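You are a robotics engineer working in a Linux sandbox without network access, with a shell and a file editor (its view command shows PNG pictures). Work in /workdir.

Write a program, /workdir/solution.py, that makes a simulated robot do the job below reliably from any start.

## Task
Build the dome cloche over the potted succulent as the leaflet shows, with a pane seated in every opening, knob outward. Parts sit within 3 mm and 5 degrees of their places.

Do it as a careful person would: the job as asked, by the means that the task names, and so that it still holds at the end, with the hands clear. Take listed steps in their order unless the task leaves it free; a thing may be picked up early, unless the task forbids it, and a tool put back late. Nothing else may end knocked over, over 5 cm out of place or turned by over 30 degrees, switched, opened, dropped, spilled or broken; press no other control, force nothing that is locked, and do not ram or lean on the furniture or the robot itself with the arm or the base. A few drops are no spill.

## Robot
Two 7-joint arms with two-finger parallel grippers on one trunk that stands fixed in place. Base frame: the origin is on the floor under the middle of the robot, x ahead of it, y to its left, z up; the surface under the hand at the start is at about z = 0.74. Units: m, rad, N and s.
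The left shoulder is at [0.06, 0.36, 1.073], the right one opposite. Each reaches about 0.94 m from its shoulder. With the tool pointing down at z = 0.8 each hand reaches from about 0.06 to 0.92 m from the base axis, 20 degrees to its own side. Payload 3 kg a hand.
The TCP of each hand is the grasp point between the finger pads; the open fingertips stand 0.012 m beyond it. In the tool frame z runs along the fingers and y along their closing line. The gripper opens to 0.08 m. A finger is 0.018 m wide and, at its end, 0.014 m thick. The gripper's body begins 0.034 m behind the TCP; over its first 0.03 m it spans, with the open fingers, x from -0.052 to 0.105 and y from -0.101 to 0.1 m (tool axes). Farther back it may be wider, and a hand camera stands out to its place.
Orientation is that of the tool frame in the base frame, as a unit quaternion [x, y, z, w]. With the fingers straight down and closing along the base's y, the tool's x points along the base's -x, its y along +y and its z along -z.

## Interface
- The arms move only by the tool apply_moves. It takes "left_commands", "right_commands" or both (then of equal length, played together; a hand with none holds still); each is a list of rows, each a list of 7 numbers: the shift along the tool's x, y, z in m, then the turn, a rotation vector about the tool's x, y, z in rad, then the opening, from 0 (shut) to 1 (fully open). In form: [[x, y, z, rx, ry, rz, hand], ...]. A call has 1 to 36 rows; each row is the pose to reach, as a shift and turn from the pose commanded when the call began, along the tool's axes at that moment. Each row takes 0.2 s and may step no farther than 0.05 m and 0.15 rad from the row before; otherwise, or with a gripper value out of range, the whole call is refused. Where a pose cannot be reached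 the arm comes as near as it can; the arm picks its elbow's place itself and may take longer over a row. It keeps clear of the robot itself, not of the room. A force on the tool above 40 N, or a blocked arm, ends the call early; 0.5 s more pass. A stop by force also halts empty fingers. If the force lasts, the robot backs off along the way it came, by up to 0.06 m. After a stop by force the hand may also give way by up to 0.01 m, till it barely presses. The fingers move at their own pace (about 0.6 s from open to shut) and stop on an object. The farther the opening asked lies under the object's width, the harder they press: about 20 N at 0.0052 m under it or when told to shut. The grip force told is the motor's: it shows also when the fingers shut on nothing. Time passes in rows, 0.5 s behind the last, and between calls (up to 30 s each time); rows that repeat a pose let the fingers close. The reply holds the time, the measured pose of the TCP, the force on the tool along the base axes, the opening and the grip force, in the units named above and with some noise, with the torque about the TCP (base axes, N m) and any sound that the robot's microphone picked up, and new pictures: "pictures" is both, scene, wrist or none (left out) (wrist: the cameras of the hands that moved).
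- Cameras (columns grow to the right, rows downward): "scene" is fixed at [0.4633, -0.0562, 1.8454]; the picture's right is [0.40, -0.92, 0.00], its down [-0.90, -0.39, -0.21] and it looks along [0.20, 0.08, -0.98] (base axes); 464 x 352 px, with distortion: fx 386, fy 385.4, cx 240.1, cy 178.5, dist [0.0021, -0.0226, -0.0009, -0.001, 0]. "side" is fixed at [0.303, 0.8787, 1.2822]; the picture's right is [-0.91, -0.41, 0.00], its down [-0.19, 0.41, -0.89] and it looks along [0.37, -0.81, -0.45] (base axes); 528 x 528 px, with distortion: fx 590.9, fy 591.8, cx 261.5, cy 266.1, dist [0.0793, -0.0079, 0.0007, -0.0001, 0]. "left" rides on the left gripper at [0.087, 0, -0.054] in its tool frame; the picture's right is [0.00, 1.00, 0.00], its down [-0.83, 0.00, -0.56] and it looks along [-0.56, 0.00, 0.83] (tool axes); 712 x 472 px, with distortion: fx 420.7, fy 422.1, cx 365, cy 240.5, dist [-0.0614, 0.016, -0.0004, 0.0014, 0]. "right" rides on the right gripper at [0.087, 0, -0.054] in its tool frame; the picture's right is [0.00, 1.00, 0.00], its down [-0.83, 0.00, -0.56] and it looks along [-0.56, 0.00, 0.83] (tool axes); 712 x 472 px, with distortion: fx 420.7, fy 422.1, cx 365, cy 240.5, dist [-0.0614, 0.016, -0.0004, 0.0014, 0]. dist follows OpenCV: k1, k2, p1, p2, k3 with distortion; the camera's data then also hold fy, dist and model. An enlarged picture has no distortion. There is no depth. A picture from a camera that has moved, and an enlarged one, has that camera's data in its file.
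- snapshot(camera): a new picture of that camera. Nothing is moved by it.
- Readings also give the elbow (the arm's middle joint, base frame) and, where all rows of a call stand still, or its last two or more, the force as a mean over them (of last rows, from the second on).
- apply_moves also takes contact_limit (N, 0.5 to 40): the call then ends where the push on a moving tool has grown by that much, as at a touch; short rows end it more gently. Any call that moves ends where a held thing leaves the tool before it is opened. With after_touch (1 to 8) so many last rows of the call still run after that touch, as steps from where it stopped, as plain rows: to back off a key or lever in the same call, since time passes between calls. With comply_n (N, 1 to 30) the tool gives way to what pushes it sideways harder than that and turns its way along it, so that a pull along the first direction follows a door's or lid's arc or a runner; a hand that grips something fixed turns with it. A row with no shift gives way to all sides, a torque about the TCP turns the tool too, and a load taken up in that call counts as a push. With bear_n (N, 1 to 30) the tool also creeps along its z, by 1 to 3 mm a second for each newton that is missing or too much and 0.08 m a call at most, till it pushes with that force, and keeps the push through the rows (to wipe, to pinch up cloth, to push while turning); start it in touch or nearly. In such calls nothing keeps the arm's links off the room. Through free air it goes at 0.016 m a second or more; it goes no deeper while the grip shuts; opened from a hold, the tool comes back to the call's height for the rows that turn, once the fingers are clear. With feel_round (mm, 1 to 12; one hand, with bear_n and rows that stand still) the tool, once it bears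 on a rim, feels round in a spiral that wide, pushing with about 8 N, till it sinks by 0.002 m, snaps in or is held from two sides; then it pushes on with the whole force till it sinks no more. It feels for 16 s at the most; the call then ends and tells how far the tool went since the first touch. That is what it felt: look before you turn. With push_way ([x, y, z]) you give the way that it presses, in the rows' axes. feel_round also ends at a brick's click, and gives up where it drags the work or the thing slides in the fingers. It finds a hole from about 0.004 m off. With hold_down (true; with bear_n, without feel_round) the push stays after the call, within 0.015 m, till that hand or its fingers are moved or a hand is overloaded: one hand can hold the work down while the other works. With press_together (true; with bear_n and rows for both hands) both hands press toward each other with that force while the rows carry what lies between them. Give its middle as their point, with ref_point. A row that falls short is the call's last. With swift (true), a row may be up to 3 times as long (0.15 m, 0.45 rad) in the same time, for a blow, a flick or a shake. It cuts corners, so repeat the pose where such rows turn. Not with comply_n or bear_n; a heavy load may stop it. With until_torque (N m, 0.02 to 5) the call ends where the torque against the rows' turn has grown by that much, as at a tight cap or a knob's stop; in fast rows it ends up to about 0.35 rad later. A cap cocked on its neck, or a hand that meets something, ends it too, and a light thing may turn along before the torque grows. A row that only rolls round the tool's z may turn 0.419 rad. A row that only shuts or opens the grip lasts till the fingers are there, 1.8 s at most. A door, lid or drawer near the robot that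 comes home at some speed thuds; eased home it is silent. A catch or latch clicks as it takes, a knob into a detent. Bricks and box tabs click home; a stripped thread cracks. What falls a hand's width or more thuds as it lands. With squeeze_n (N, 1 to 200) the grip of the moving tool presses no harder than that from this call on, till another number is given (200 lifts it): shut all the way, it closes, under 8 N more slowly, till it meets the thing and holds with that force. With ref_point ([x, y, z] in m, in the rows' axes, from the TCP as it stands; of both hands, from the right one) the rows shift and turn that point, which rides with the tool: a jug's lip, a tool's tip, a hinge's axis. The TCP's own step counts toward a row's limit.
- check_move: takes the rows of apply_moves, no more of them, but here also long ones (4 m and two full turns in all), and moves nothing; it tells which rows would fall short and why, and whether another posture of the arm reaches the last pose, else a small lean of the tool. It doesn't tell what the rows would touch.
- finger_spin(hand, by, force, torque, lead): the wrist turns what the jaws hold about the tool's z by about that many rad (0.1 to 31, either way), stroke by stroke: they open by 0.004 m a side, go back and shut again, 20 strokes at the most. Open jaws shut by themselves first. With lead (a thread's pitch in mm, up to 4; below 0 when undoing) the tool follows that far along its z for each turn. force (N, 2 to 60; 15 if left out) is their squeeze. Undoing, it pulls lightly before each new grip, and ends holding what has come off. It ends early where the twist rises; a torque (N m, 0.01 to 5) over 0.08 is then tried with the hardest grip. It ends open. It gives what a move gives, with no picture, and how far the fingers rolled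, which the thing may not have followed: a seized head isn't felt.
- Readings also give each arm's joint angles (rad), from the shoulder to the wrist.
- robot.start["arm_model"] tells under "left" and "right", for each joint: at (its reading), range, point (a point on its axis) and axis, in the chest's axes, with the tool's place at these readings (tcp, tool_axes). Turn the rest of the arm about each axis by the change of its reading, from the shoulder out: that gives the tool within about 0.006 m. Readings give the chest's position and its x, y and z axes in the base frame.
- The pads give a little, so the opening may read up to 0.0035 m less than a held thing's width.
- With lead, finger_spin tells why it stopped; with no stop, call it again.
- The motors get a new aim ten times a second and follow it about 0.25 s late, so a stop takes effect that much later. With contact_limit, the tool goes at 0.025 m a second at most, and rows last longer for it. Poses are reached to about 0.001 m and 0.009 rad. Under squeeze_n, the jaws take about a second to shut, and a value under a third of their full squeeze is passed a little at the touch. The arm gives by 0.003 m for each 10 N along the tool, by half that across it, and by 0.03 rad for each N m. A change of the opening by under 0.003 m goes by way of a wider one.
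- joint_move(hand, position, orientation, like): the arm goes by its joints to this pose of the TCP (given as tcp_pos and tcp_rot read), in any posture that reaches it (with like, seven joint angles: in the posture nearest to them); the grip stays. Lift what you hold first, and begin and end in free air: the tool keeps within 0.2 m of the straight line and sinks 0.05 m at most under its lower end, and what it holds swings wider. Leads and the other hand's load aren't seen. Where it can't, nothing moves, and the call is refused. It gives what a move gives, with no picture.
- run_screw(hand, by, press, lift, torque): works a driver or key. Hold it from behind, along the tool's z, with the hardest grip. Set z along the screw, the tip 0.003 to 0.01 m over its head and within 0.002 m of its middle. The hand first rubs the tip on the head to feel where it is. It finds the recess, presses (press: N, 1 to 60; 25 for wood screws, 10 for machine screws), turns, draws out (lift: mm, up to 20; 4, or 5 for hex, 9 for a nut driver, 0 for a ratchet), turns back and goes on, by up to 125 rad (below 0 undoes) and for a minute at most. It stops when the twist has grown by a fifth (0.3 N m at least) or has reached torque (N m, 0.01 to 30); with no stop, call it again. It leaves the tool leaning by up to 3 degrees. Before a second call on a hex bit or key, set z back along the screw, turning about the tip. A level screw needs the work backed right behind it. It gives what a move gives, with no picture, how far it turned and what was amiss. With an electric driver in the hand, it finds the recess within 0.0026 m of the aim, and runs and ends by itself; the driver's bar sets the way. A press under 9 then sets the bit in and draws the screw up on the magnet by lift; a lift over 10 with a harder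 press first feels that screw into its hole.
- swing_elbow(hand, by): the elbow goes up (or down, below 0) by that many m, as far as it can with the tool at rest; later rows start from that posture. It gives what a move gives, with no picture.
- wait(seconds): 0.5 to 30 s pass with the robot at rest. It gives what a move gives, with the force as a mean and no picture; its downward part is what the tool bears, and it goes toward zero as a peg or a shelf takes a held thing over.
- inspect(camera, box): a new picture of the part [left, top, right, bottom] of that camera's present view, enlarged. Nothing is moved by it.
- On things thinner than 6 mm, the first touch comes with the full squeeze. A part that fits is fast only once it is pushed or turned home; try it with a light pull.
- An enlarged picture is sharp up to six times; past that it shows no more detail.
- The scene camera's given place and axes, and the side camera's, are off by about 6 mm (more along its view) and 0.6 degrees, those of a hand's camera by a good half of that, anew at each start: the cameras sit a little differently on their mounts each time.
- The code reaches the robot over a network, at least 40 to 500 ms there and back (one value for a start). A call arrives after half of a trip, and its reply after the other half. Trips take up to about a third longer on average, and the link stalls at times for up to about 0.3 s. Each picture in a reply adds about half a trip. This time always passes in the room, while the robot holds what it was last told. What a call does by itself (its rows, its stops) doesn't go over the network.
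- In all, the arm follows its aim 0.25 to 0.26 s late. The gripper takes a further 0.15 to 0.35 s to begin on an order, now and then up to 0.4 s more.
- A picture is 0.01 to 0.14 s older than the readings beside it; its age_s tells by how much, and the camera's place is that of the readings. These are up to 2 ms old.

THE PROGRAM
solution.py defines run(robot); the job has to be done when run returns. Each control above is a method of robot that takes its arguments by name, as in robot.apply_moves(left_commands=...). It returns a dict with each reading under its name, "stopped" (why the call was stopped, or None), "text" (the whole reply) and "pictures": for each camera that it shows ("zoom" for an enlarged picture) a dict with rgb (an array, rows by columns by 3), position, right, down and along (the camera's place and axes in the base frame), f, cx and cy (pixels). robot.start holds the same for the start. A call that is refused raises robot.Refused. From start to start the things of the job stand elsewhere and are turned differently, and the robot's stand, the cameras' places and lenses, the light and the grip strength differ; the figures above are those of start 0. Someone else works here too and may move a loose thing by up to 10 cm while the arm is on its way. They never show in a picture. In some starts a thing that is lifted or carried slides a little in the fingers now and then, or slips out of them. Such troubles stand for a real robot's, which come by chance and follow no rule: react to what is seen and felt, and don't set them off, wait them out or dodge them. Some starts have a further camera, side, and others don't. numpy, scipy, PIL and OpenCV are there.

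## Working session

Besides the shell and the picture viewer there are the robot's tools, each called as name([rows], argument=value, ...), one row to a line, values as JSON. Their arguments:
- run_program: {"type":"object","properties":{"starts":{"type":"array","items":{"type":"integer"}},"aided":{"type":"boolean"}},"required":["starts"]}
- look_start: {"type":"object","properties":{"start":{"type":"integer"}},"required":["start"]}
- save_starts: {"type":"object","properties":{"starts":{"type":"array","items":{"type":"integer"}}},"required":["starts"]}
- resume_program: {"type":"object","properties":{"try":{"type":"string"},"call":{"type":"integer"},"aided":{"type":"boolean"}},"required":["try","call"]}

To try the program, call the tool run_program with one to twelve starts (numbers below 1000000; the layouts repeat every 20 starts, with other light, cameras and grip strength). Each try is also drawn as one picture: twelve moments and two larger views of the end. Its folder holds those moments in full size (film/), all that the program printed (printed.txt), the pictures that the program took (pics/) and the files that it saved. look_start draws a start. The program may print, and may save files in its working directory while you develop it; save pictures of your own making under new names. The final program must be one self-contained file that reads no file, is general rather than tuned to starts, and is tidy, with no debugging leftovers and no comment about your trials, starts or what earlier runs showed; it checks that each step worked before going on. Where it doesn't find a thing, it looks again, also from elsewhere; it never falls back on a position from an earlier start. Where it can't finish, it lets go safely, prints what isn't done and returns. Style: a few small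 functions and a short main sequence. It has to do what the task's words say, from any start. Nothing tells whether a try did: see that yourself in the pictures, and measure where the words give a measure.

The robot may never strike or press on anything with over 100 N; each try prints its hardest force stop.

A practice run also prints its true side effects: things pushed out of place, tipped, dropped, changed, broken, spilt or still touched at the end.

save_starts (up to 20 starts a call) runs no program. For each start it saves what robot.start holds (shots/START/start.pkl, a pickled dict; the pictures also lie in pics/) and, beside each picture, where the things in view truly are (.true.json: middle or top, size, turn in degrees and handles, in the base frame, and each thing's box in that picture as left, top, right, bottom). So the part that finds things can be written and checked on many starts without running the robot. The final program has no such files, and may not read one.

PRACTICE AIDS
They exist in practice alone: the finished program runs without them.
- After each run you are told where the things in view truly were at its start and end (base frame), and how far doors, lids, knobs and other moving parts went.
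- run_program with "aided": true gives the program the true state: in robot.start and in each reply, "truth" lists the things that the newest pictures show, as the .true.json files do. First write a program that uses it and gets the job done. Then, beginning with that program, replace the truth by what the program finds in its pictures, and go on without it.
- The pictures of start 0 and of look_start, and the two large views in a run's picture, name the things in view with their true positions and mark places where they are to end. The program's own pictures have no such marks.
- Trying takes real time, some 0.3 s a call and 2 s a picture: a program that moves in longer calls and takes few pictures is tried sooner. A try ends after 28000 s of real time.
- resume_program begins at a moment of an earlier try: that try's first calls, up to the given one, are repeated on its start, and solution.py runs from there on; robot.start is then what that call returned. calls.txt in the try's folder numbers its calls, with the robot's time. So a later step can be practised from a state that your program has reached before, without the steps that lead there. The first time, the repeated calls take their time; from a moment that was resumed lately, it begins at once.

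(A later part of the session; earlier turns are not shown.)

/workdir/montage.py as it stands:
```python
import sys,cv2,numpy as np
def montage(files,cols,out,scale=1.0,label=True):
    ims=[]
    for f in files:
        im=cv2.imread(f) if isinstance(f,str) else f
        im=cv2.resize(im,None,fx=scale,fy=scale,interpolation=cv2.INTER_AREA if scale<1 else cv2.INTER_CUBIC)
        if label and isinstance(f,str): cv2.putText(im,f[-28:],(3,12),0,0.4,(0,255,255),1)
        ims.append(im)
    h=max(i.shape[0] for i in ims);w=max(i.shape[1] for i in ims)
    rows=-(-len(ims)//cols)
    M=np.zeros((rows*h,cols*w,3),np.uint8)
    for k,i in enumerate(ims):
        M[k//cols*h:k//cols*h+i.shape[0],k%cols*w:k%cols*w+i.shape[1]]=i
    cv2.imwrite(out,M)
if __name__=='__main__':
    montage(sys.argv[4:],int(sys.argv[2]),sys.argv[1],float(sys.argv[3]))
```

```bash
cd /workdir && for s in 6 7 9 10; do echo "=== $s"; tail -n +9 runs/014_start$s/log.txt | cut -c1-330 | head -32; done
```

```text
=== 6
t26 r move<travel<look n28 [ 751.1 -180.6 1068.6] y174.9 t25.1 e[-0.1 -0.4  0.3] op80.1/0 F[ 0.6  0.4 -0.1] M0.03 q[-0.   0.3  0.3  1.8 -0.4  0.7 -2.5] 
  LOC 9 five NO s0.23 [ 635.8 -113.9  748. ] y-24.9 t0.0 moved [0. 0. 0.] [0. 0. 0.] (find<calibrate)
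t33 r move<travel<look n27 [ 694.4 -175.  1019.4] y0.2 t9.9 e[ 0.2  0.  -0.4] op80.1/0 F[-0.8 -0.3  0.7] M0.02 q[ 0.3  0.5 -0.   1.5  0.1  1.3  0.2] 
t36 r move<travel<look n12 [ 768.8 -163.2  880.1] y60.0 t20.2 e[-0.  -0.2  1.4] op80.1/0 F[ 0.1 -0.4  0.5] M0.03 q[ 0.3  1.1  0.   0.9 -0.3  1.5 -0.7] 
t40 r move<travel<look n12 [ 793.8 -231.3  969.4] y120.1 t5.2 e[ 0.5  0.4 -0.9] op80.1/0 F[-0.4  0.5  0.4] M0.03 q[ 0.   0.7  0.3  1.3 -0.3  1.1 -1.8] 
t43 r move<travel<look n13 [ 725.8 -171.3  858.2] y174.9 t29.7 e[-0.4 -0.6 -1.3] op80.1/0 F[-0.6  0.  -0.1] M0.03 q[ 0.1  0.6  0.1  1.9 -1.   0.2 -1.9] 
  MOUNT 10 [-1.9  0.2  1.7] [ 1.4  1.8 -0.5] [ 722.5 -189.   748. ] y19.0 t0.0 [0.99, 1.0, 1.0, 0.99, 1.0, 1.0]
t46 r move<travel<look n8 [ 749.9 -180.4 1069.2] y175.2 t25.4 e[-1.  -0.5 -0.8] op80.1/0 F[ 0.3 -0.1  0. ] M0.05 q[-0.1  0.4  0.5  1.8 -0.5  0.7 -2.5] 
  LOC 11 pot ok s0.56 [879.4 -95.6 751.5] y-0.0 t0.0 moved [0.5 1.8 3.5] [ 0. -0. -0.] (find<place_pot)
t49 r move<travel<pick n9 [ 836.8 -107.3  843.3] y-165.3 t34.5 e[-1.3  0.2 -0.1] op80.1/0 F[1.  0.1 0.2] M0.03 q[ 0.   1.   0.3  1.4 -0.8  0.3 -2.5] 
  LOC 12 pot ok s1.00 [878.8 -96.3 746.5] y0.0 t0.0 moved [-0.6 -0.7 -5. ] [0. 0. 0.] (pick<place_pot)
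t50 r move<pick<place_pot n4 [ 865.5 -100.8  799.9] y-165.4 t35.0 e[ 0.5  0.8 -0.2] op80.1/0 F[ 0.1 -0.2  0.1] M0.02 q[ 0.1  1.2  0.3  1.1 -0.8  0.3 -2.6] 
t53 r press<pick<place_pot n7 [880.2 -95.4 778.2] y-164.8 t35.1 e[ 0.9 -0.6  1.6] op80.1/0 F[-0.2 -0.1 -0.6] M0.04 q[ 0.1  1.3  0.4  1.  -0.8  0.3 -2.7] 
t55 r grip<pick<place_pot n2 [880.2 -95.5 778.1] y-164.8 t35.1 e[-0.1  0.1  0.1] op46.2/37 F[ 0.6 -0.2 -0.2] M0.01 q[ 0.1  1.3  0.4  1.  -0.8  0.3 -2.7] 
t56 r move<place_pot<attempt n3 [879.1 -95.5 806.3] y-164.8 t35.0 e[-0.8 -0.3 -0.8] op46.2/37 F[ 0.2  0.2 -0.9] M0.06 q[ 0.1  1.3  0.4  1.  -0.8  0.3 -2.7] 
t59 r move<insert<place_pot n10 [809.   39.  805.9] y-163.3 t35.1 e[-0.4  0.7 -0.1] op46.2/37 F[ 0.7 -0.3 -0.7] M0.04 q[ 0.3  1.2  0.2  1.1 -0.8  0.3 -2.4] 
  LOC 13 pot ok s1.00 [807.8  38.4 775.8] y1.3 t0.4 moved [ 0.2 -0.5  0.1] [-0. -0.  0.] (measure<insert)
  LOC 14 deck ok s1.00 [807.2  94.7 739.5] y15.7 t0.0 moved [ 0.9  0.6 -0.5] [-0.   0.  -0.6] (measure<insert)
  ERR [ -0.2 -56.3  22.2] [-0.4 -0.1  0.6]
  DROPPED pot [806.2  95.7 768.8] y0.9 t0.3
t63 r move<insert<place_pot n4 [808.9  96.2 804.4] y-163.9 t35.5 e[ 3.8 -1.  -4.3] op49.0/37 F[-0.4  0.   7. ] M0.02 q[ 0.4  1.3  0.3  0.8 -0.8  0.5 -2.4] 
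t64 r press<insert<place_pot n20 [809.1  96.  805.7] y-163.9 t35.6 e[ 14.2  -0.8 -18.8] op47.7/34 F[-0.8 -1.4  2.1] M0.03 q[ 0.4  1.3  0.3  0.8 -0.8  0.5 -2.4] stopped in row 3 (right hand): TOUCH
t66 r move<insert<place_pot n3 [809.3  96.  805.5] y-164.2 t35.3 e[ 4.7 -0.7 -5. ] op47.7/33 F[ 2.1 -0.8 10.8] M0.10 q[ 0.4  1.3  0.3  0.8 -0.8  0.5 -2.4] 
t68 r move<insert<place_pot n5 [808.3  44.  810.1] y-164.1 t35.3 e[ 2.7 -4.  -3.5] op42.7/35 F[-0.3  5.8 16. ] M0.55 q[ 0.3  1.2  0.3  1.1 -0.8  0.3 -2.4] 
  LOC 15 pot ok s0.55 [812.3  46.3 783.4] y1.0 t1.0 moved [ 6.7 -0.6  0.6] [0. 0. 0.] (measure<insert)
  LOC 16 deck ok s1.00 [807.2  94.7 739.7] y15.7 t0.1 moved [0.  0.1 0.2] [-0.  -0.1 -0. ] (measure<insert)
  ERR [  4.5 -48.5  29.6] [1.  0.2 0.3]
t69 r move<insert<place_pot n4 [808.4  86.1 809. ] y-164.0 t36.2 e[10.5  8.1 -9.2] op43.1/35 F[ 1.8 -8.  36.1] M0.62 q[ 0.4  1.3  0.2  0.9 -0.8  0.5 -2.4] 
Trouble: the right arm fell short
t72 r move<put_down<clear_hands n5 [795.9  86.5 829.5] y-163.9 t34.4 e[-18.1  -4.1  19.6] op39.4/36 F[ 0.   0.  -1.3] M0.02 q[ 0.4  1.2  0.2  1.  -0.8  0.5 -2.4] 
Trouble: the right arm fell short
t73 r move<put_down<clear_hands n5 [786.9  84.5 876.9] y-163.9 t34.4 e[-0.6 -0.3 -0.4] op39.4/36 F[-0.7 -0.1 -0.3] M0.03 q[ 0.4  1.   0.3  1.2 -0.8  0.5 -2.3] 
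=== 7
t25 r move<travel<look n28 [ 751.2 -181.2 1069.7] y174.8 t24.9 e[ 0.5  0.2 -0.7] op80.1/0 F[-0.4  0.9  0.2] M0.01 q[-0.   0.3  0.3  1.8 -0.4  0.7 -2.5] 
t31 r move<travel<look n27 [ 693.9 -156.9 1018.3] y0.2 t9.9 e[0.2 0.3 0.7] op80.1/0 F[0.5 0.5 0.6] M0.03 q[ 0.3  0.5 -0.   1.5  0.1  1.3  0.3] 
t34 r move<travel<look n11 [ 763.7 -154.4  881.9] y60.2 t15.1 e[ 0.6 -0.6  0.5] op80.1/0 F[ 1.  -0.3 -0.1] M0.03 q[ 0.3  0.9  0.1  1.1 -0.2  1.3 -0.6] 
t37 r move<travel<look n12 [ 793.8 -212.9  969.1] y119.9 t5.1 e[ 0.1 -0.2 -0.6] op80.1/0 F[-0.1 -0.4  0.2] M0.04 q[ 0.   0.7  0.3  1.3 -0.3  1.1 -1.7] 
t40 r move<travel<look n13 [ 724.8 -153.5  857. ] y175.0 t29.6 e[-1.5 -0.5 -0.6] op80.1/0 F[ 0.4 -0.4  0. ] M0.05 q[ 0.1  0.6  0.1  1.9 -1.   0.3 -1.9] 
  MOUNT 8 [-2.2 -5.5  2.1] [ 4.7 -2.8 -0.2] [ 706.6 -177.4  748. ] y23.1 t0.0 [0.99, 1.0, 1.0, 1.0, 1.0]
t43 r move<travel<look n8 [ 749.9 -181.  1069.3] y174.9 t25.3 e[-0.9  0.1 -0.9] op80.1/0 F[ 0.3  1.  -1.2] M0.07 q[-0.1  0.4  0.5  1.8 -0.5  0.7 -2.5] 
  LOC 9 pot ok s0.56 [857.  -72.8 746.1] y0.0 t0.0 moved [ 0.6  2.9 -1.9] [ 0. -0.  0.] (find<place_pot)
t45 r move<travel<park n8 [ 620.3 -240.2  949.2] y150.0 t0.2 e[0.4 0.  0.8] op80.1/0 F[ 0.2 -0.3  0.4] M0.01 q[-0.2  0.3  0.5  2.1 -0.1  0.8 -2.3] 
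t48 l move<travel<draw_deck n11 [809.6 143.9 843. ] y-20.1 t0.2 e[-0.9 -0.7  2. ] op0.1/32 F[-0.4 -0.2 -0.7] M0.06 q[ 0.3  1.   0.   1.  -0.   1.1 -0.1] 
  LOC 10 deck ok s0.99 [808.7 144.9 740. ] y18.8 t0.0 moved [-0.2  0.2 -0. ] [ 0.  -0.  -0.1] (draw_deck<place_pot)
t50 l move<draw_deck<place_pot n4 [808.3 146.2 785.8] y-20.1 t0.2 e[ 0.8  1.  -0.8] op0.1/32 F[ 0.5  0.2 -0.6] M0.04 q[ 0.3  1.1  0.   1.  -0.   1.  -0.1] 
t53 l press<draw_deck<place_pot n15 [808.5 144.5 771. ] y-19.8 t0.2 e[ 0.1 -0.5 -1. ] op0.1/32 F[ 0.5 -0.5  0.2] M0.04 q[ 0.3  1.2  0.   1.  -0.   1.  -0.1] 
t56 l move<draw_deck<place_pot n11 [776.  130.  769.6] y-20.1 t0.2 e[ 0.2 -0.1  0.4] op0.1/32 F[-0.3  0.1 -0.4] M0.02 q[ 0.3  1.1  0.   1.2 -0.   0.9 -0. ] 
t57 l move<draw_deck<place_pot n3 [776.2 130.4 845.9] y-19.7 t0.1 e[ 0.1  0.3 -0.9] op0.1/32 F[0.2 0.5 0.7] M0.02 q[ 0.3  0.9  0.   1.3 -0.   1.  -0. ] 
t60 l move<travel<look n9 [ 710.   252.6 1066.3] y-0.2 t19.8 e[0.1 2.6 0.4] op0.1/32 F[-0.4  0.5  0.2] M0.03 q[ 0.2  0.6 -0.   1.1  0.1  1.7  0.1] 
  LOC 11 deck ok s0.99 [776.  130.9 740.3] y18.5 t0.0 moved [0.9 2.7 0.3] [-0.  -0.   0.5] (find<find_deck)
t63 l move<travel<look n9 [756.7 146.6 898.8] y-40.2 t10.2 e[-1.4 -0.4  0.7] op0.1/33 F[-0.4  0.2  0.2] M0.04 q[ 0.3  0.9  0.1  1.2 -0.1  1.3 -0.3] 
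  LOC 12 deck ok s1.00 [776.9 130.5 740. ] y18.5 t0.0 moved [ 0.7 -0.6  0. ] [-0. -0.  0.] (find_deck<draw_deck)
t65 l move<travel<park n9 [616.7 420.  948.7] y-44.7 t0.3 e[ 2.3 -2.3  1.3] op0.1/32 F[-0.4  0.3  0.3] M0.05 q[-0.1  0.2 -0.   2.2  0.   0.8 -0.9] 
t68 r move<travel<pick n12 [820.8 -82.3 842.8] y-165.0 t30.1 e[ 0.4 -0.2 -0.6] op80.1/0 F[ 0.2 -0.3 -0.2] M0.03 q[ 0.1  1.   0.3  1.4 -0.8  0.4 -2.6] 
  LOC 13 pot ok s0.95 [856.2 -74.7 746.9] y-0.0 t0.0 moved [-0.8 -1.9  0.8] [ 0.  0. -0.] (pick<place_pot)
t70 r move<pick<place_pot n3 [843.8 -77.8 800.6] y-164.9 t29.7 e[-0.3 -0.2 -0.1] op80.1/0 F[-0.1  0.2  0.2] M0.03 q[ 0.1  1.2  0.3  1.2 -0.7  0.4 -2.6] 
t72 r press<pick<place_pot n7 [856.6 -74.5 778.7] y-165.1 t29.7 e[ 0.2 -0.1  0.5] op80.1/0 F[-0.2 -0.9  0.4] M0.02 q[ 0.1  1.3  0.4  1.  -0.7  0.4 -2.7] 
t74 r grip<pick<place_pot n2 [857.6 -74.4 779.1] y-165.0 t30.3 e[1.1 0.2 0.1] op45.7/42 F[-0.6 -0.1 -0.2] M0.05 q[ 0.1  1.3  0.4  1.  -0.7  0.4 -2.7] 
t75 r move<place_pot<attempt n3 [856.4 -75.2 806.8] y-165.0 t30.3 e[-1.3  0.5 -0.4] op45.7/42 F[-0.5  1.2 -1.6] M0.02 q[ 0.1  1.2  0.4  1.1 -0.7  0.4 -2.7] 
  DROPPED pot [790.4  59.8 778.2] y2.8 t0.1
t79 r move<insert<place_pot n11 [791.5  60.6 811.2] y-162.1 t30.1 e[ 6.  17.7 -1.3] op39.7/42 F[-2.5 -1.7  6.9] M0.09 q[ 0.3  1.2  0.3  1.1 -0.8  0.5 -2.5] 
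Traceback (most recent call last):
  File "solution.py", line 1242, in run
    job.attempt(job.survey); job.attempt(job.place_pot); print('NOTE pot in')
                             ~~~~~~~~~~~^^^^^^^^^^^^^^^
=== 9
t26 r move<travel<look n28 [ 751.9 -180.3 1069. ] y175.1 t24.8 e[ 0.7 -0.7  0.2] op80.1/0 F[-0.2  0.1 -0.4] M0.04 q[ 0.   0.3  0.3  1.8 -0.4  0.7 -2.5] 
  LOC 9 five NO s0.17 [640.3 -68.4 748. ] y17.8 t0.0 moved [0. 0. 0.] [ 0.  0. -0.] (find<calibrate)
t32 r move<travel<look n27 [ 685.3 -174.1 1018.6] y-0.1 t10.1 e[ 0.8 -0.6  0.5] op80.1/0 F[-0.5  0.4 -0.1] M0.02 q[ 0.3  0.5 -0.1  1.5  0.1  1.3  0.2] 
t35 r move<travel<look n12 [ 761.1 -162.2  883.1] y59.9 t19.8 e[ 1.1 -1.  -1.4] op80.1/0 F[0.1 1.  1.1] M0.04 q[ 0.3  1.   0.   1.  -0.2  1.4 -0.6] 
t38 r move<travel<look n12 [ 786.8 -228.4  968. ] y120.2 t5.0 e[-0.2 -1.5  0.5] op80.1/0 F[-1.5 -0.1  0.6] M0.03 q[ 0.   0.7  0.2  1.3 -0.3  1.1 -1.8] 
t42 r move<travel<look n13 [ 718.4 -170.3  855.6] y175.0 t30.1 e[-0.8 -0.2  1.5] op80.1/0 F[0.1 0.1 0.2] M0.03 q[ 0.2  0.6  0.   1.9 -1.   0.2 -1.9] 
  MOUNT 10 [-0.1 -2.6 -5.4] [ 0.1 -0.  -0.3] [ 781.1 -281.9  748. ] y16.8 t0.0 [0.99, 0.96, 0.82, 0.99, 0.92, 1.0]
t44 r move<travel<look n8 [ 750.7 -180.6 1068.9] y174.8 t25.0 e[-0.4 -0.3 -0.2] op80.1/0 F[-0.2  0.4  0.2] M0.04 q[-0.1  0.3  0.4  1.8 -0.5  0.7 -2.5] 
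  LOC 11 pot ok s0.79 [ 885.3 -116.1  747.3] y6.0 t0.0 moved [ 0.7  1.2 -0.7] [ 0. -0.  6.] (find<place_pot)
t46 r move<travel<pick n9 [ 849.5 -125.9  844.3] y-165.2 t30.1 e[ 0.9  0.2 -0.7] op80.1/0 F[-0.3  0.9 -0.6] M0.02 q[ 0.   1.   0.4  1.3 -0.7  0.4 -2.7] 
  LOC 12 pot ok s0.95 [ 885.2 -116.1  747.3] y0.0 t0.0 moved [-0.1 -0.   0.1] [-0. -0.  0.] (pick<place_pot)
t48 r move<pick<place_pot n4 [ 873.7 -119.9  801.6] y-164.6 t30.1 e[ 0.8  0.7 -0.6] op80.1/0 F[0.3 0.3 0.3] M0.01 q[ 0.1  1.2  0.4  1.1 -0.6  0.4 -2.8] 
t50 r press<pick<place_pot n7 [ 884.8 -115.5  777.4] y-165.0 t30.0 e[-1.  -0.7  1.3] op80.1/0 F[ 0.4 -1.2 -1.1] M0.03 q[ 0.1  1.3  0.4  0.9 -0.6  0.5 -2.8] 
t52 r grip<pick<place_pot n2 [ 884.7 -115.3  777.2] y-165.1 t29.9 e[-0.1 -0.2  0.1] op46.3/40 F[ 0.4 -0.5 -0.1] M0.04 q[ 0.1  1.3  0.4  0.9 -0.6  0.5 -2.8] 
t53 r move<place_pot<attempt n3 [ 884.3 -114.7  804.5] y-165.1 t29.9 e[-0.6 -0.7  0.5] op46.3/40 F[0.2 0.4 0. ] M0.04 q[ 0.1  1.3  0.4  1.  -0.6  0.5 -2.8] 
  DROPPED pot [820.3 -24.3 775.2] y1.2 t0.2
t57 r move<insert<place_pot n15 [819.2 -23.7 803.7] y-163.5 t29.6 e[ 31.7 128.3  19.8] op0.0/30 F[-0.5 -0.4  0.3] M0.02 q[ 0.2  1.1  0.3  1.2 -0.7  0.4 -2.6] 
Trouble: the pot slipped out of the fingers
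t58 r release<clear_hands<attempt n2 [819.2 -23.7 803.8] y-163.5 t29.6 e[ 0.  -0.  -0.1] op10.0/0 F[ 0.   0.7 -0.1] M0.02 q[ 0.2  1.1  0.3  1.2 -0.7  0.4 -2.6] 
t60 r move<release<clear_hands n6 [782.8 -32.2 870.5] y-163.6 t29.6 e[ 0.5 -2.2 -1.4] op10.0/0 F[ 0.3 -0.7  0.3] M0.05 q[ 0.2  0.9  0.3  1.5 -0.7  0.4 -2.5] 
t63 r move<travel<park n11 [ 620.2 -240.9  950.3] y150.0 t0.4 e[ 0.6  0.7 -0.3] op10.0/0 F[0.2 0.2 0.2] M0.06 q[-0.1  0.2  0.4  2.1 -0.1  0.8 -2.3] 
t66 l move<travel<look n11 [ 710.5  250.  1067.4] y0.1 t19.8 e[ 0.   0.  -0.8] op80.2/0 F[-0.4 -0.1 -0.8] M0.05 q[0.1 0.6 0.1 1.1 0.  1.7 0.2] 
  LOC 13 deck ok s0.99 [741.2 140.7 741.1] y18.2 t0.0 moved [1.4 0.3 1.1] [-0.   0.   0.2] (find<find_deck)
t69 l move<travel<look n8 [731.2 147.5 899.4] y-40.2 t14.9 e[-0.6 -1.3  1.9] op80.2/0 F[-0.2 -0.1  0.7] M0.04 q[ 0.2  0.8  0.2  1.2 -0.2  1.3 -0.3] 
  LOC 14 deck ok s1.00 [741.7 140.6 740. ] y18.2 t0.0 moved [ 0.4 -0.3  0. ] [-0. -0. -0.] (find_deck<attempt)
t72 l move<travel<park n9 [620.2 419.6 951.8] y-45.0 t0.5 e[-0.4 -0.1 -1.8] op80.2/0 F[-1.   0.7 -0.4] M0.04 q[-0.2  0.2  0.1  2.2 -0.   0.8 -0.9] 
t74 r move<travel<look n9 [ 751.6 -180.9 1069.1] y175.0 t24.9 e[ 0.6 -0.1  0. ] op10.0/0 F[ 0.1  0.  -0.3] M0.05 q[-0.1  0.3  0.4  1.8 -0.4  0.7 -2.5] 
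t76 r move<travel<look n7 [ 708.2   14.9 1068.1] y149.8 t24.8 e[-1.7  0.3  0.1] op10.0/0 F[-0.1  0.2  0.2] M0.02 q[ 0.4  0.6  0.3  1.4 -0.6  1.1 -1.7] 
t79 r move<travel<look n11 [ 758.7 -339.1 1069.8] y120.1 t25.5 e[ 1.4 -3.  -0.4] op10.0/0 F[-0.4  0.8 -0.3] M0.02 q[ 0.   0.4  0.1  1.6 -0.5  1.  -1.7] 
t82 r move<travel<look n13 [ 651.9   60.7 1069.7] y-170.2 t24.8 e[ 1.   1.4 -0.4] op10.0/0 F[ 0.1  0.3 -0.5] M0.04 q[ 0.2  0.4  0.5  1.7 -0.5  0.8 -2.3] 
Trouble: the pot is not to be seen
t85 r move<travel<park n10 [ 620.9 -238.4  951. ] y150.5 t0.3 e[-0.  -1.8 -1. ] op10.0/0 F[0.3 0.  0.3] M0.04 q[-0.1  0.2  0.3  2.1 -0.1  0.8 -2.3] 
=== 10
t24 r move<travel<look n28 [ 751.1 -181.8 1068.6] y175.1 t25.3 e[-0.   0.8  0.3] op79.9/0 F[-0.5  0.2 -0.2] M0.03 q[-0.   0.3  0.4  1.8 -0.4  0.7 -2.5] 
t30 r move<travel<look n27 [ 690.4 -179.2 1019.6] y-0.2 t10.3 e[ 0.2  0.  -0.6] op79.9/0 F[ 0.1 -0.1 -0.3] M0.03 q[ 0.3  0.5 -0.   1.5  0.1  1.3  0.3] 
t34 r move<travel<look n12 [ 765.1 -165.5  882.4] y60.3 t20.2 e[-1.   0.4 -1.4] op79.9/0 F[ 0.5 -0.9 -0.3] M0.03 q[ 0.3  1.   0.1  0.9 -0.3  1.5 -0.6] 
t37 r move<travel<look n12 [ 788.8 -235.6  967.6] y119.7 t5.0 e[-0.1  1.2  0.9] op79.9/0 F[-0.6  0.2 -0.2] M0.03 q[-0.   0.7  0.3  1.3 -0.3  1.1 -1.8] 
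t40 r move<travel<look n13 [ 722.9 -176.4  856.5] y175.0 t29.9 e[-0.1  0.2  0.8] op79.9/0 F[ 0.  -0.7  0.4] M0.06 q[ 0.1  0.6  0.1  1.9 -1.   0.2 -1.9] 
  MOUNT 9 [-0.9  2.6  4.7] [ 4.6  4.5 -0.3] [ 715.7 -194.6  748. ] y18.2 t0.0 [1.0, 1.0, 1.0, 1.0, 0.96, 1.0]
t42 r move<travel<look n8 [ 751.1 -181.9 1068.6] y175.3 t25.2 e[-0.   0.9  0.3] op79.9/0 F[-0.1 -0.1 -1. ] M0.03 q[-0.2  0.4  0.5  1.8 -0.5  0.7 -2.5] 
  LOC 10 pot ok s0.55 [ 875.  -103.7  747. ] y-6.0 t0.0 moved [ 1.2  2.  -1. ] [ 0. -0. -6.] (find<place_pot)
t45 r move<travel<pick n9 [ 836.1 -113.4  843. ] y-165.3 t29.6 e[-2.2 -0.7 -1.4] op79.9/0 F[ 0.7  0.8 -0.1] M0.06 q[-0.   1.   0.4  1.4 -0.8  0.4 -2.6] 
  LOC 11 pot ok s0.95 [ 873.6 -104.9  746.8] y0.0 t0.0 moved [-1.4 -1.2 -0.1] [ 0. -0.  0.] (pick<place_pot)
t46 r move<pick<place_pot n3 [ 862.9 -107.8  802.2] y-164.9 t30.1 e[ 1.9  0.  -0.7] op79.9/0 F[ 0.4  0.4 -0.1] M0.04 q[ 0.   1.2  0.4  1.1 -0.7  0.4 -2.7] 
t48 r press<pick<place_pot n7 [ 873.6 -105.3  777.8] y-164.9 t30.1 e[-0.8  0.4  0.9] op79.9/0 F[-0.3 -0.4 -1. ] M0.02 q[ 0.1  1.3  0.4  1.  -0.7  0.4 -2.7] 
t50 r grip<pick<place_pot n2 [ 873.6 -105.4  777.7] y-164.9 t30.1 e[-0.1  0.1  0.1] op46.2/26 F[-0.2 -0.4  0.1] M0.01 q[ 0.1  1.3  0.4  1.  -0.7  0.4 -2.7] 
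t51 r move<place_pot<attempt n3 [ 874.5 -105.1  805.5] y-164.9 t30.1 e[ 0.7 -0.1  0.6] op46.2/26 F[ 0.5  0.5 -1.2] M0.03 q[ 0.   1.2  0.4  1.  -0.7  0.5 -2.7] 
  DROPPED pot [805.7   4.7 779.2] y3.5 t0.4
t55 r move<insert<place_pot n12 [803.9   5.8 807.3] y-160.8 t29.9 e[ 9.8 54.8  3.8] op0.0/20 F[0.3 0.  0.8] M0.05 q[ 0.2  1.1  0.3  1.2 -0.8  0.4 -2.5] 
Trouble: the pot slipped out of the fingers
t56 r release<clear_hands<attempt n2 [804.    5.5 807.2] y-160.8 t29.9 e[-0.1  0.3  0.1] op9.9/0 F[-1.1  0.3  0.3] M0.04 q[ 0.2  1.1  0.3  1.2 -0.8  0.4 -2.5] 
t58 r move<release<clear_hands n6 [768.6  -5.9 871.7] y-160.8 t29.9 e[-0.1 -0.3  0.5] op9.9/0 F[ 0.5  0.1 -0.7] M0.07 q[ 0.2  0.9  0.4  1.5 -0.8  0.4 -2.5] 
t61 r move<travel<park n12 [ 617.8 -240.1  946.2] y149.9 t0.3 e[-1.9  1.2  3.8] op9.9/0 F[-0.6  0.7  0.3] M0.03 q[-0.3  0.3  0.5  2.1 -0.2  0.8 -2.3] 
t64 l move<travel<look n11 [ 709.5  249.7 1067.4] y0.1 t20.1 e[ 1.  -0.3 -0.4] op80.1/0 F[-0.1  0.  -0.5] M0.03 q[0.1 0.6 0.  1.1 0.  1.7 0.2] 
  LOC 12 deck ok s0.99 [768.9 109.7 740.4] y5.7 t0.0 moved [-1.2 -0.2  0.4] [-0.   0.  -0.3] (find<find_deck)
t67 l move<travel<look n9 [748.8 126.2 898.8] y-40.1 t10.1 e[-0.3 -0.2  0.9] op80.1/0 F[ 0.6  1.  -0.3] M0.02 q[ 0.3  0.9  0.1  1.2 -0.2  1.3 -0.3] 
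  LOC 13 deck ok s0.99 [769.5 109.2 740. ] y5.7 t0.0 moved [ 0.5 -0.5  0. ] [-0. -0.  0.] (find_deck<attempt)
t70 l move<travel<park n10 [621.  421.  950.1] y-44.9 t0.1 e[-0.   1.4 -0.1] op80.1/0 F[ 0.6 -0.6  0.2] M0.03 q[-0.2  0.2  0.1  2.1 -0.   0.8 -0.9] 
t72 r move<travel<look n9 [ 753.5 -181.9 1070.7] y174.8 t25.0 e[ 3.   0.7 -0.6] op9.9/0 F[-0.6  0.6 -0.3] M0.02 q[-0.1  0.4  0.5  1.7 -0.5  0.7 -2.5] 
t75 r move<travel<look n10 [775.4  13.8 864.9] y-174.7 t45.1 e[-0.3 -3.7 -0.5] op9.9/0 F[0.  0.1 0.1] M0.02 q[ 0.4  0.9  0.   1.4 -1.3  0.3 -1.6] 
Trouble: the right hand cannot get a view of [0.8 0.  0.8]
t76 r release<clear_hands<attempt n2 [775.4  13.7 864.9] y-174.8 t45.1 e[-0.   0.1 -0. ] op20.0/0 F[-0.2  0.9  0. ] M0.03 q[ 0.4  0.9  0.   1.4 -1.3  0.3 -1.6] 
t78 r move<release<clear_hands n6 [722.4   6.3 917.8] y-174.7 t45.1 e[-0.3  2.8 -0.2] op20.0/0 F[-0.9 -0.2 -0.3] M0.06 q[ 0.5  0.7 -0.   1.7 -1.4  0.3 -1.5] 
t81 r move<travel<park n12 [ 620.8 -241.2  949.3] y149.9 t0.4 e[1.3 0.6 0.7] op20.0/0 F[-0.3  0.1 -0.4] M0.03 q[-0.1  0.2  0.4  2.1 -0.1  0.8 -2.3] 
t84 l move<travel<look n11 [ 708.3  249.  1065.4] y0.0 t20.0 e[ 1.4 -1.   1.9] op80.1/0 F[ 0.   0.3 -1.7] M0.04 q[0.1 0.6 0.1 1.1 0.  1.7 0.2] 
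```

```bash
cd /workdir && tail -n +40 runs/014_start6/log.txt | cut -c1-330 | head -22; grep -n -i "slip\|left the\|leaves" runs/013_start14/log.txt runs/009_start2/printed.txt | cut -c1-500; ls runs/014_start9 runs/014_start9/pics; grep -n -B3 -A6 "slipped" runs/013_start14/log.txt | cut -c1-400
```

```text
t73 r move<put_down<clear_hands n5 [786.9  84.5 876.9] y-163.9 t34.4 e[-0.6 -0.3 -0.4] op39.4/36 F[-0.7 -0.1 -0.3] M0.03 q[ 0.4  1.   0.3  1.2 -0.8  0.5 -2.3] 
t76 r move<travel<put_down n9 [874.5 -99.3 809.5] y-164.9 t35.1 e[-0.6  1.1 -0.1] op39.4/36 F[ 0.  -0.6 -0.6] M0.02 q[ 0.1  1.2  0.3  1.1 -0.8  0.3 -2.7] 
t77 r move<put_down<clear_hands n3 [875.8 -98.2 798.7] y-164.9 t35.3 e[ 6.6  0.4 -7.5] op39.4/36 F[-1.4 -1.1 10.8] M0.26 q[ 0.1  1.2  0.3  1.  -0.8  0.3 -2.7] 
Trouble: the right arm fell short
t79 r move<put_down<clear_hands n6 [ 866.9 -100.7  835.9] y-165.0 t35.1 e[-6.3  0.1  7.9] op39.4/37 F[-0.2 -0.2 -1.1] M0.05 q[ 0.1  1.1  0.3  1.2 -0.8  0.3 -2.6] 
Trouble: the right arm fell short
t81 r move<put_down<clear_hands n5 [ 858.6 -102.5  884.1] y-165.0 t35.1 e[ 0.7 -0.4 -0.7] op39.4/36 F[-0.4 -0.3 -0.3] M0.04 q[ 0.   1.   0.4  1.3 -0.8  0.3 -2.6] 
t82 r move<travel<put_down n4 [874.9 -97.9 808.2] y-164.5 t35.1 e[-0.7 -0.2  1.4] op39.4/36 F[-0.4  0.8 -1.1] M0.04 q[ 0.1  1.2  0.4  1.1 -0.8  0.3 -2.7] 
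t84 r move<put_down<clear_hands n3 [875.4 -98.1 798.6] y-164.8 t35.5 e[ 6.2  0.1 -7.7] op39.4/36 F[-2.9 -1.9 12.3] M0.26 q[ 0.1  1.2  0.3  1.1 -0.8  0.3 -2.7] 
Trouble: the right arm fell short
t86 r move<put_down<clear_hands n6 [ 866.6 -100.6  836.8] y-164.9 t35.3 e[-5.6  0.1  7.1] op39.4/36 F[ 0.2  0.6 -1.1] M0.01 q[ 0.   1.1  0.4  1.2 -0.8  0.3 -2.6] 
Trouble: the right arm fell short
Not done place pot
runs/013_start14/log.txt:39:t82 l move<place_frame<attempt n20 [742.5 326.3 917.7] y-67.4 t0.5 e[220.2  56.9  -0.7] op0.0/24 F[ 0.3 -0.6 -0.4] M0.04 q[-0.2  0.6  0.2  1.7 -0.2  0.9 -1. ] stopped in row 9 (left hand): the held thing left the tool
runs/013_start14/log.txt:40:Trouble: the frame slipped out of the fingers
runs/009_start2/printed.txt:22:t51 r move<insert<place_pot n11 [811.8  15.6 808.3] y-163.6 t30.2 e[ 6.  32.4  2.7] op0.2/24 F[-1.5  1.6  0.6] M0.16 q[ 0.2  1.2  0.3  1.1 -0.8  0.4 -2.5] stopped in row 9 (right hand): the held thing left the tool
runs/009_start2/printed.txt:23:Trouble: the pot slipped out of the fingers
runs/014_start9:
calls.txt
film
film.png
fit001.pkl
fit002.pkl
fit003.pkl
fit004.pkl
fit005.pkl
fit006.pkl
fit007.pkl
fit008.pkl
fit009.pkl
fit010.pkl
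fit011.pkl
fit012.pkl
fit013.pkl
fit014.pkl
fit015.pkl
fit016.pkl
fit017.pkl
fit018.pkl
fit019.pkl
fit020.pkl
fit021.pkl
fit022.pkl
log.txt
pics
printed.txt
solution.py

runs/014_start9/pics:
000_left.json
000_left.png
000_right.json
000_right.png
000_scene.json
000_scene.png
000_side.json
000_side.png
001_left.json
001_left.png
002_left.json
002_left.png
003_left.json
003_left.png
005_left.json
005_left.png
006_left.json
006_left.png
010_right.json
010_right.png
012_right.json
012_right.png
014_right.json
014_right.png
015_right.json
015_right.png
017_right.json
017_right.png
018_right.json
018_right.png
020_right.json
020_right.png
030_right.json
030_right.png
033_left.json
033_left.png
034_left.json
034_left.png
037_right.json
037_right.png
038_right.json
038_right.png
040_right.json
040_right.png
041_right.json
041_right.png
044_left.json
044_left.png
046_left.json
046_left.png
049_right.json
049_right.png
050_right.json
050_right.png
051_right.json
051_right.png
053_right.json
053_right.png
056_left.json
056_left.png
057_left.json
057_left.png
060_right.json
060_right.png
061_right.json
061_right.png
063_right.json
063_right.png
064_right.json
064_right.png
067_left.json
067_left.png
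068_left.json
068_left.png
071_right.json
071_right.png
072_right.json
072_right.png
073_right.json
073_right.png
075_right.json
075_right.png
077_left.json
077_left.png
079_left.json
079_left.png
081_right.json
081_right.png
082_right.json
082_right.png
084_right.json
084_right.png
085_right.json
085_right.png
37-t78 l move<pick<place_frame n6 [742.9 377.6 834.6] y-65.3 t0.3 e[1.6 1.3 0.9] op30.8/0 F[0.3 0.3 1.6] M0.02 q[-0.2  0.7  0.2  1.7 -0.2  0.8 -1.1] 
38-t79 l grip<pick<place_frame n2 [742.9 377.7 834.6] y-65.3 t0.4 e[ 0.1  0.  -0. ] op11.6/30 F[-0.2 -0.3  0.1] M0.16 q[-0.2  0.7  0.2  1.7 -0.2  0.8 -1.1] 
39-t82 l move<place_frame<attempt n20 [742.5 326.3 917.7] y-67.4 t0.5 e[220.2  56.9  -0.7] op0.0/24 F[ 0.3 -0.6 -0.4] M0.04 q[-0.2  0.6  0.2  1.7 -0.2  0.9 -1. ] stopped in row 9 (left hand): the held thing left the tool
40:Trouble: the frame slipped out of the fingers
41-t83 l release<clear_hands<attempt n2 [742.6 327.3 918.4] y-67.2 t0.4 e[ 0.9  0.5 -0.7] op9.9/0 F[-0.6 -0.3  0.4] M0.05 q[-0.2  0.6  0.2  1.7 -0.2  0.9 -1. ] 
42-t85 l move<release<clear_hands n6 [742.7 327.4 992.9] y-67.2 t0.4 e[-0.5  0.1  0.5] op9.9/0 F[ 0.   0.  -0.9] M0.02 q[-0.2  0.5  0.2  1.6 -0.1  1.1 -1.1] 
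43-t87 l move<travel<park n5 [618.5 415.9 951.8] y-44.9 t0.3 e[-1.8 -4.  -1.8] op9.9/0 F[-0.3 -0.7  0.2] M0.04 q[-0.3  0.2  0.2  2.2 -0.   0.8 -0.9] 
44-t90 l move<travel<look n11 [ 711.   252.1 1064.5] y0.1 t20.0 e[-1.4  2.1  1.8] op9.9/0 F[ 0.7 -0.6  0.1] M0.04 q[ 0.   0.6  0.2  1.1 -0.   1.7  0.2] 
45-  LOC 18 deck ok s0.99 [768.1 104.7 740.6] y14.5 t0.0 moved [-1.7  1.1  0.6] [-0.   0.   2.5] (find<find_deck)
46-t93 l move<travel<look n9 [747.4 123.5 901.8] y-40.0 t10.2 e[ 2.1  1.  -1.7] op9.9/0 F[-0.6 -0.2 -0.5] M0.02 q[ 0.2  0.9  0.2  1.2 -0.2  1.3 -0.2] 
```

```bash
cd /workdir && grep -h -o "the commanded.\{0,200\}" -r runs/*/calls.txt runs/*/printed.txt 2>/dev/null | sort | uniq -c | sort -rn | head -5; grep -h -A1 -B1 "fell short" runs/009*/printed.txt runs/010*/printed.txt runs/011*/log.txt | cut -c1-420 | head -12; head -5 runs/014_start9/calls.txt | cut -c1-200; python3 montage.py v/a.png 2 1 runs/014_start9/pics/037_right.png runs/014_start9/pics/038_right.png runs/014_start9/pics/041_right.png $(ls runs/014_start10/pics/*_right.png | sed -n 11p)
```

```text
      5 the commanded pose now lies on the row's line, as far along as the tool got
      1 the commanded pose now lies on the row's line, as far along as the tool got F [1.3, 0.1, 0.7] op 0.0 [0.97, 1.415, -1.108, 1.206, 1.236, 1.21, -0.14]
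      1 the commanded pose is now the measured one
t76 r move<travel<look n16 [ 647.2  189.5 1068.8] y168.6 t30.1 e[ 6.  12.6  3.2] op10.3/0 F[ 0.1 -1.2 -0.2] M0.06 q[ 0.6  0.8  0.4  1.1 -0.8  1.2 -1.8] right hand out of reach, approached as far as the arm can: row 14 (row 14: the arm would meet the other arm; short by 0.015 m and 0.017 rad)
Trouble: the right arm fell short
t80 r move<travel<park n13 [ 618.9 -240.2  949.1] y150.2 t0.4 e[-0.9  0.7  0.9] op10.3/0 F[ 0.4 -0.4 -0.5] M0.06 q[-0.2  0.2  0.4  2.1 -0.1  0.8 -2.3] 
--
t99 r move<travel<look n16 [ 645.5  192.1 1067.4] y169.0 t29.9 e[ 3.4 10.3  3.4] op10.3/0 F[-1.  -0.4  0.1] M0.05 q[ 0.6  0.8  0.4  1.1 -0.8  1.2 -1.8] right hand out of reach, approached as far as the arm can: row 14 (row 14: the arm would meet the other arm; short by 0.011 m and 0.017 rad)
Trouble: the right arm fell short
t102 r move<travel<park n13 [ 620.1 -241.   949.6] y150.0 t0.2 e[0.6 0.8 0.4] op10.3/0 F[-0.1 -0.9 -0.2] M0.02 q[-0.2  0.2  0.4  2.1 -0.1  0.8 -2.3] 
--
t122 r move<travel<look n16 [ 644.3  193.9 1070.3] y169.2 t29.8 e[3.6 8.7 0.1] op10.3/0 F[-0.8  0.2 -0.6] M0.06 q[ 0.6  0.8  0.4  1.1 -0.8  1.2 -1.8] right hand out of reach, approached as far as the arm can: row 14 (row 14: the arm would meet the other arm; short by 0.011 m and 0.017 rad)
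Trouble: the right arm fell short
t125 r move<travel<park n13 [ 619.  -241.6  950.5] y149.9 t0.3 e[-0.1  1.9 -0.5] op10.3/0 F[ 0.9 -0.1  0.1] M0.04 q[-0.2  0.2  0.4  2.1 -0.1  0.8 -2.3] 
--
1 2.0 s apply_moves
2 4.7 s apply_moves
3 7.8 s apply_moves
4 10.9 s apply_moves
5 14.2 s apply_movesgrep: runs/011*/log.txt: No such file or directory
```

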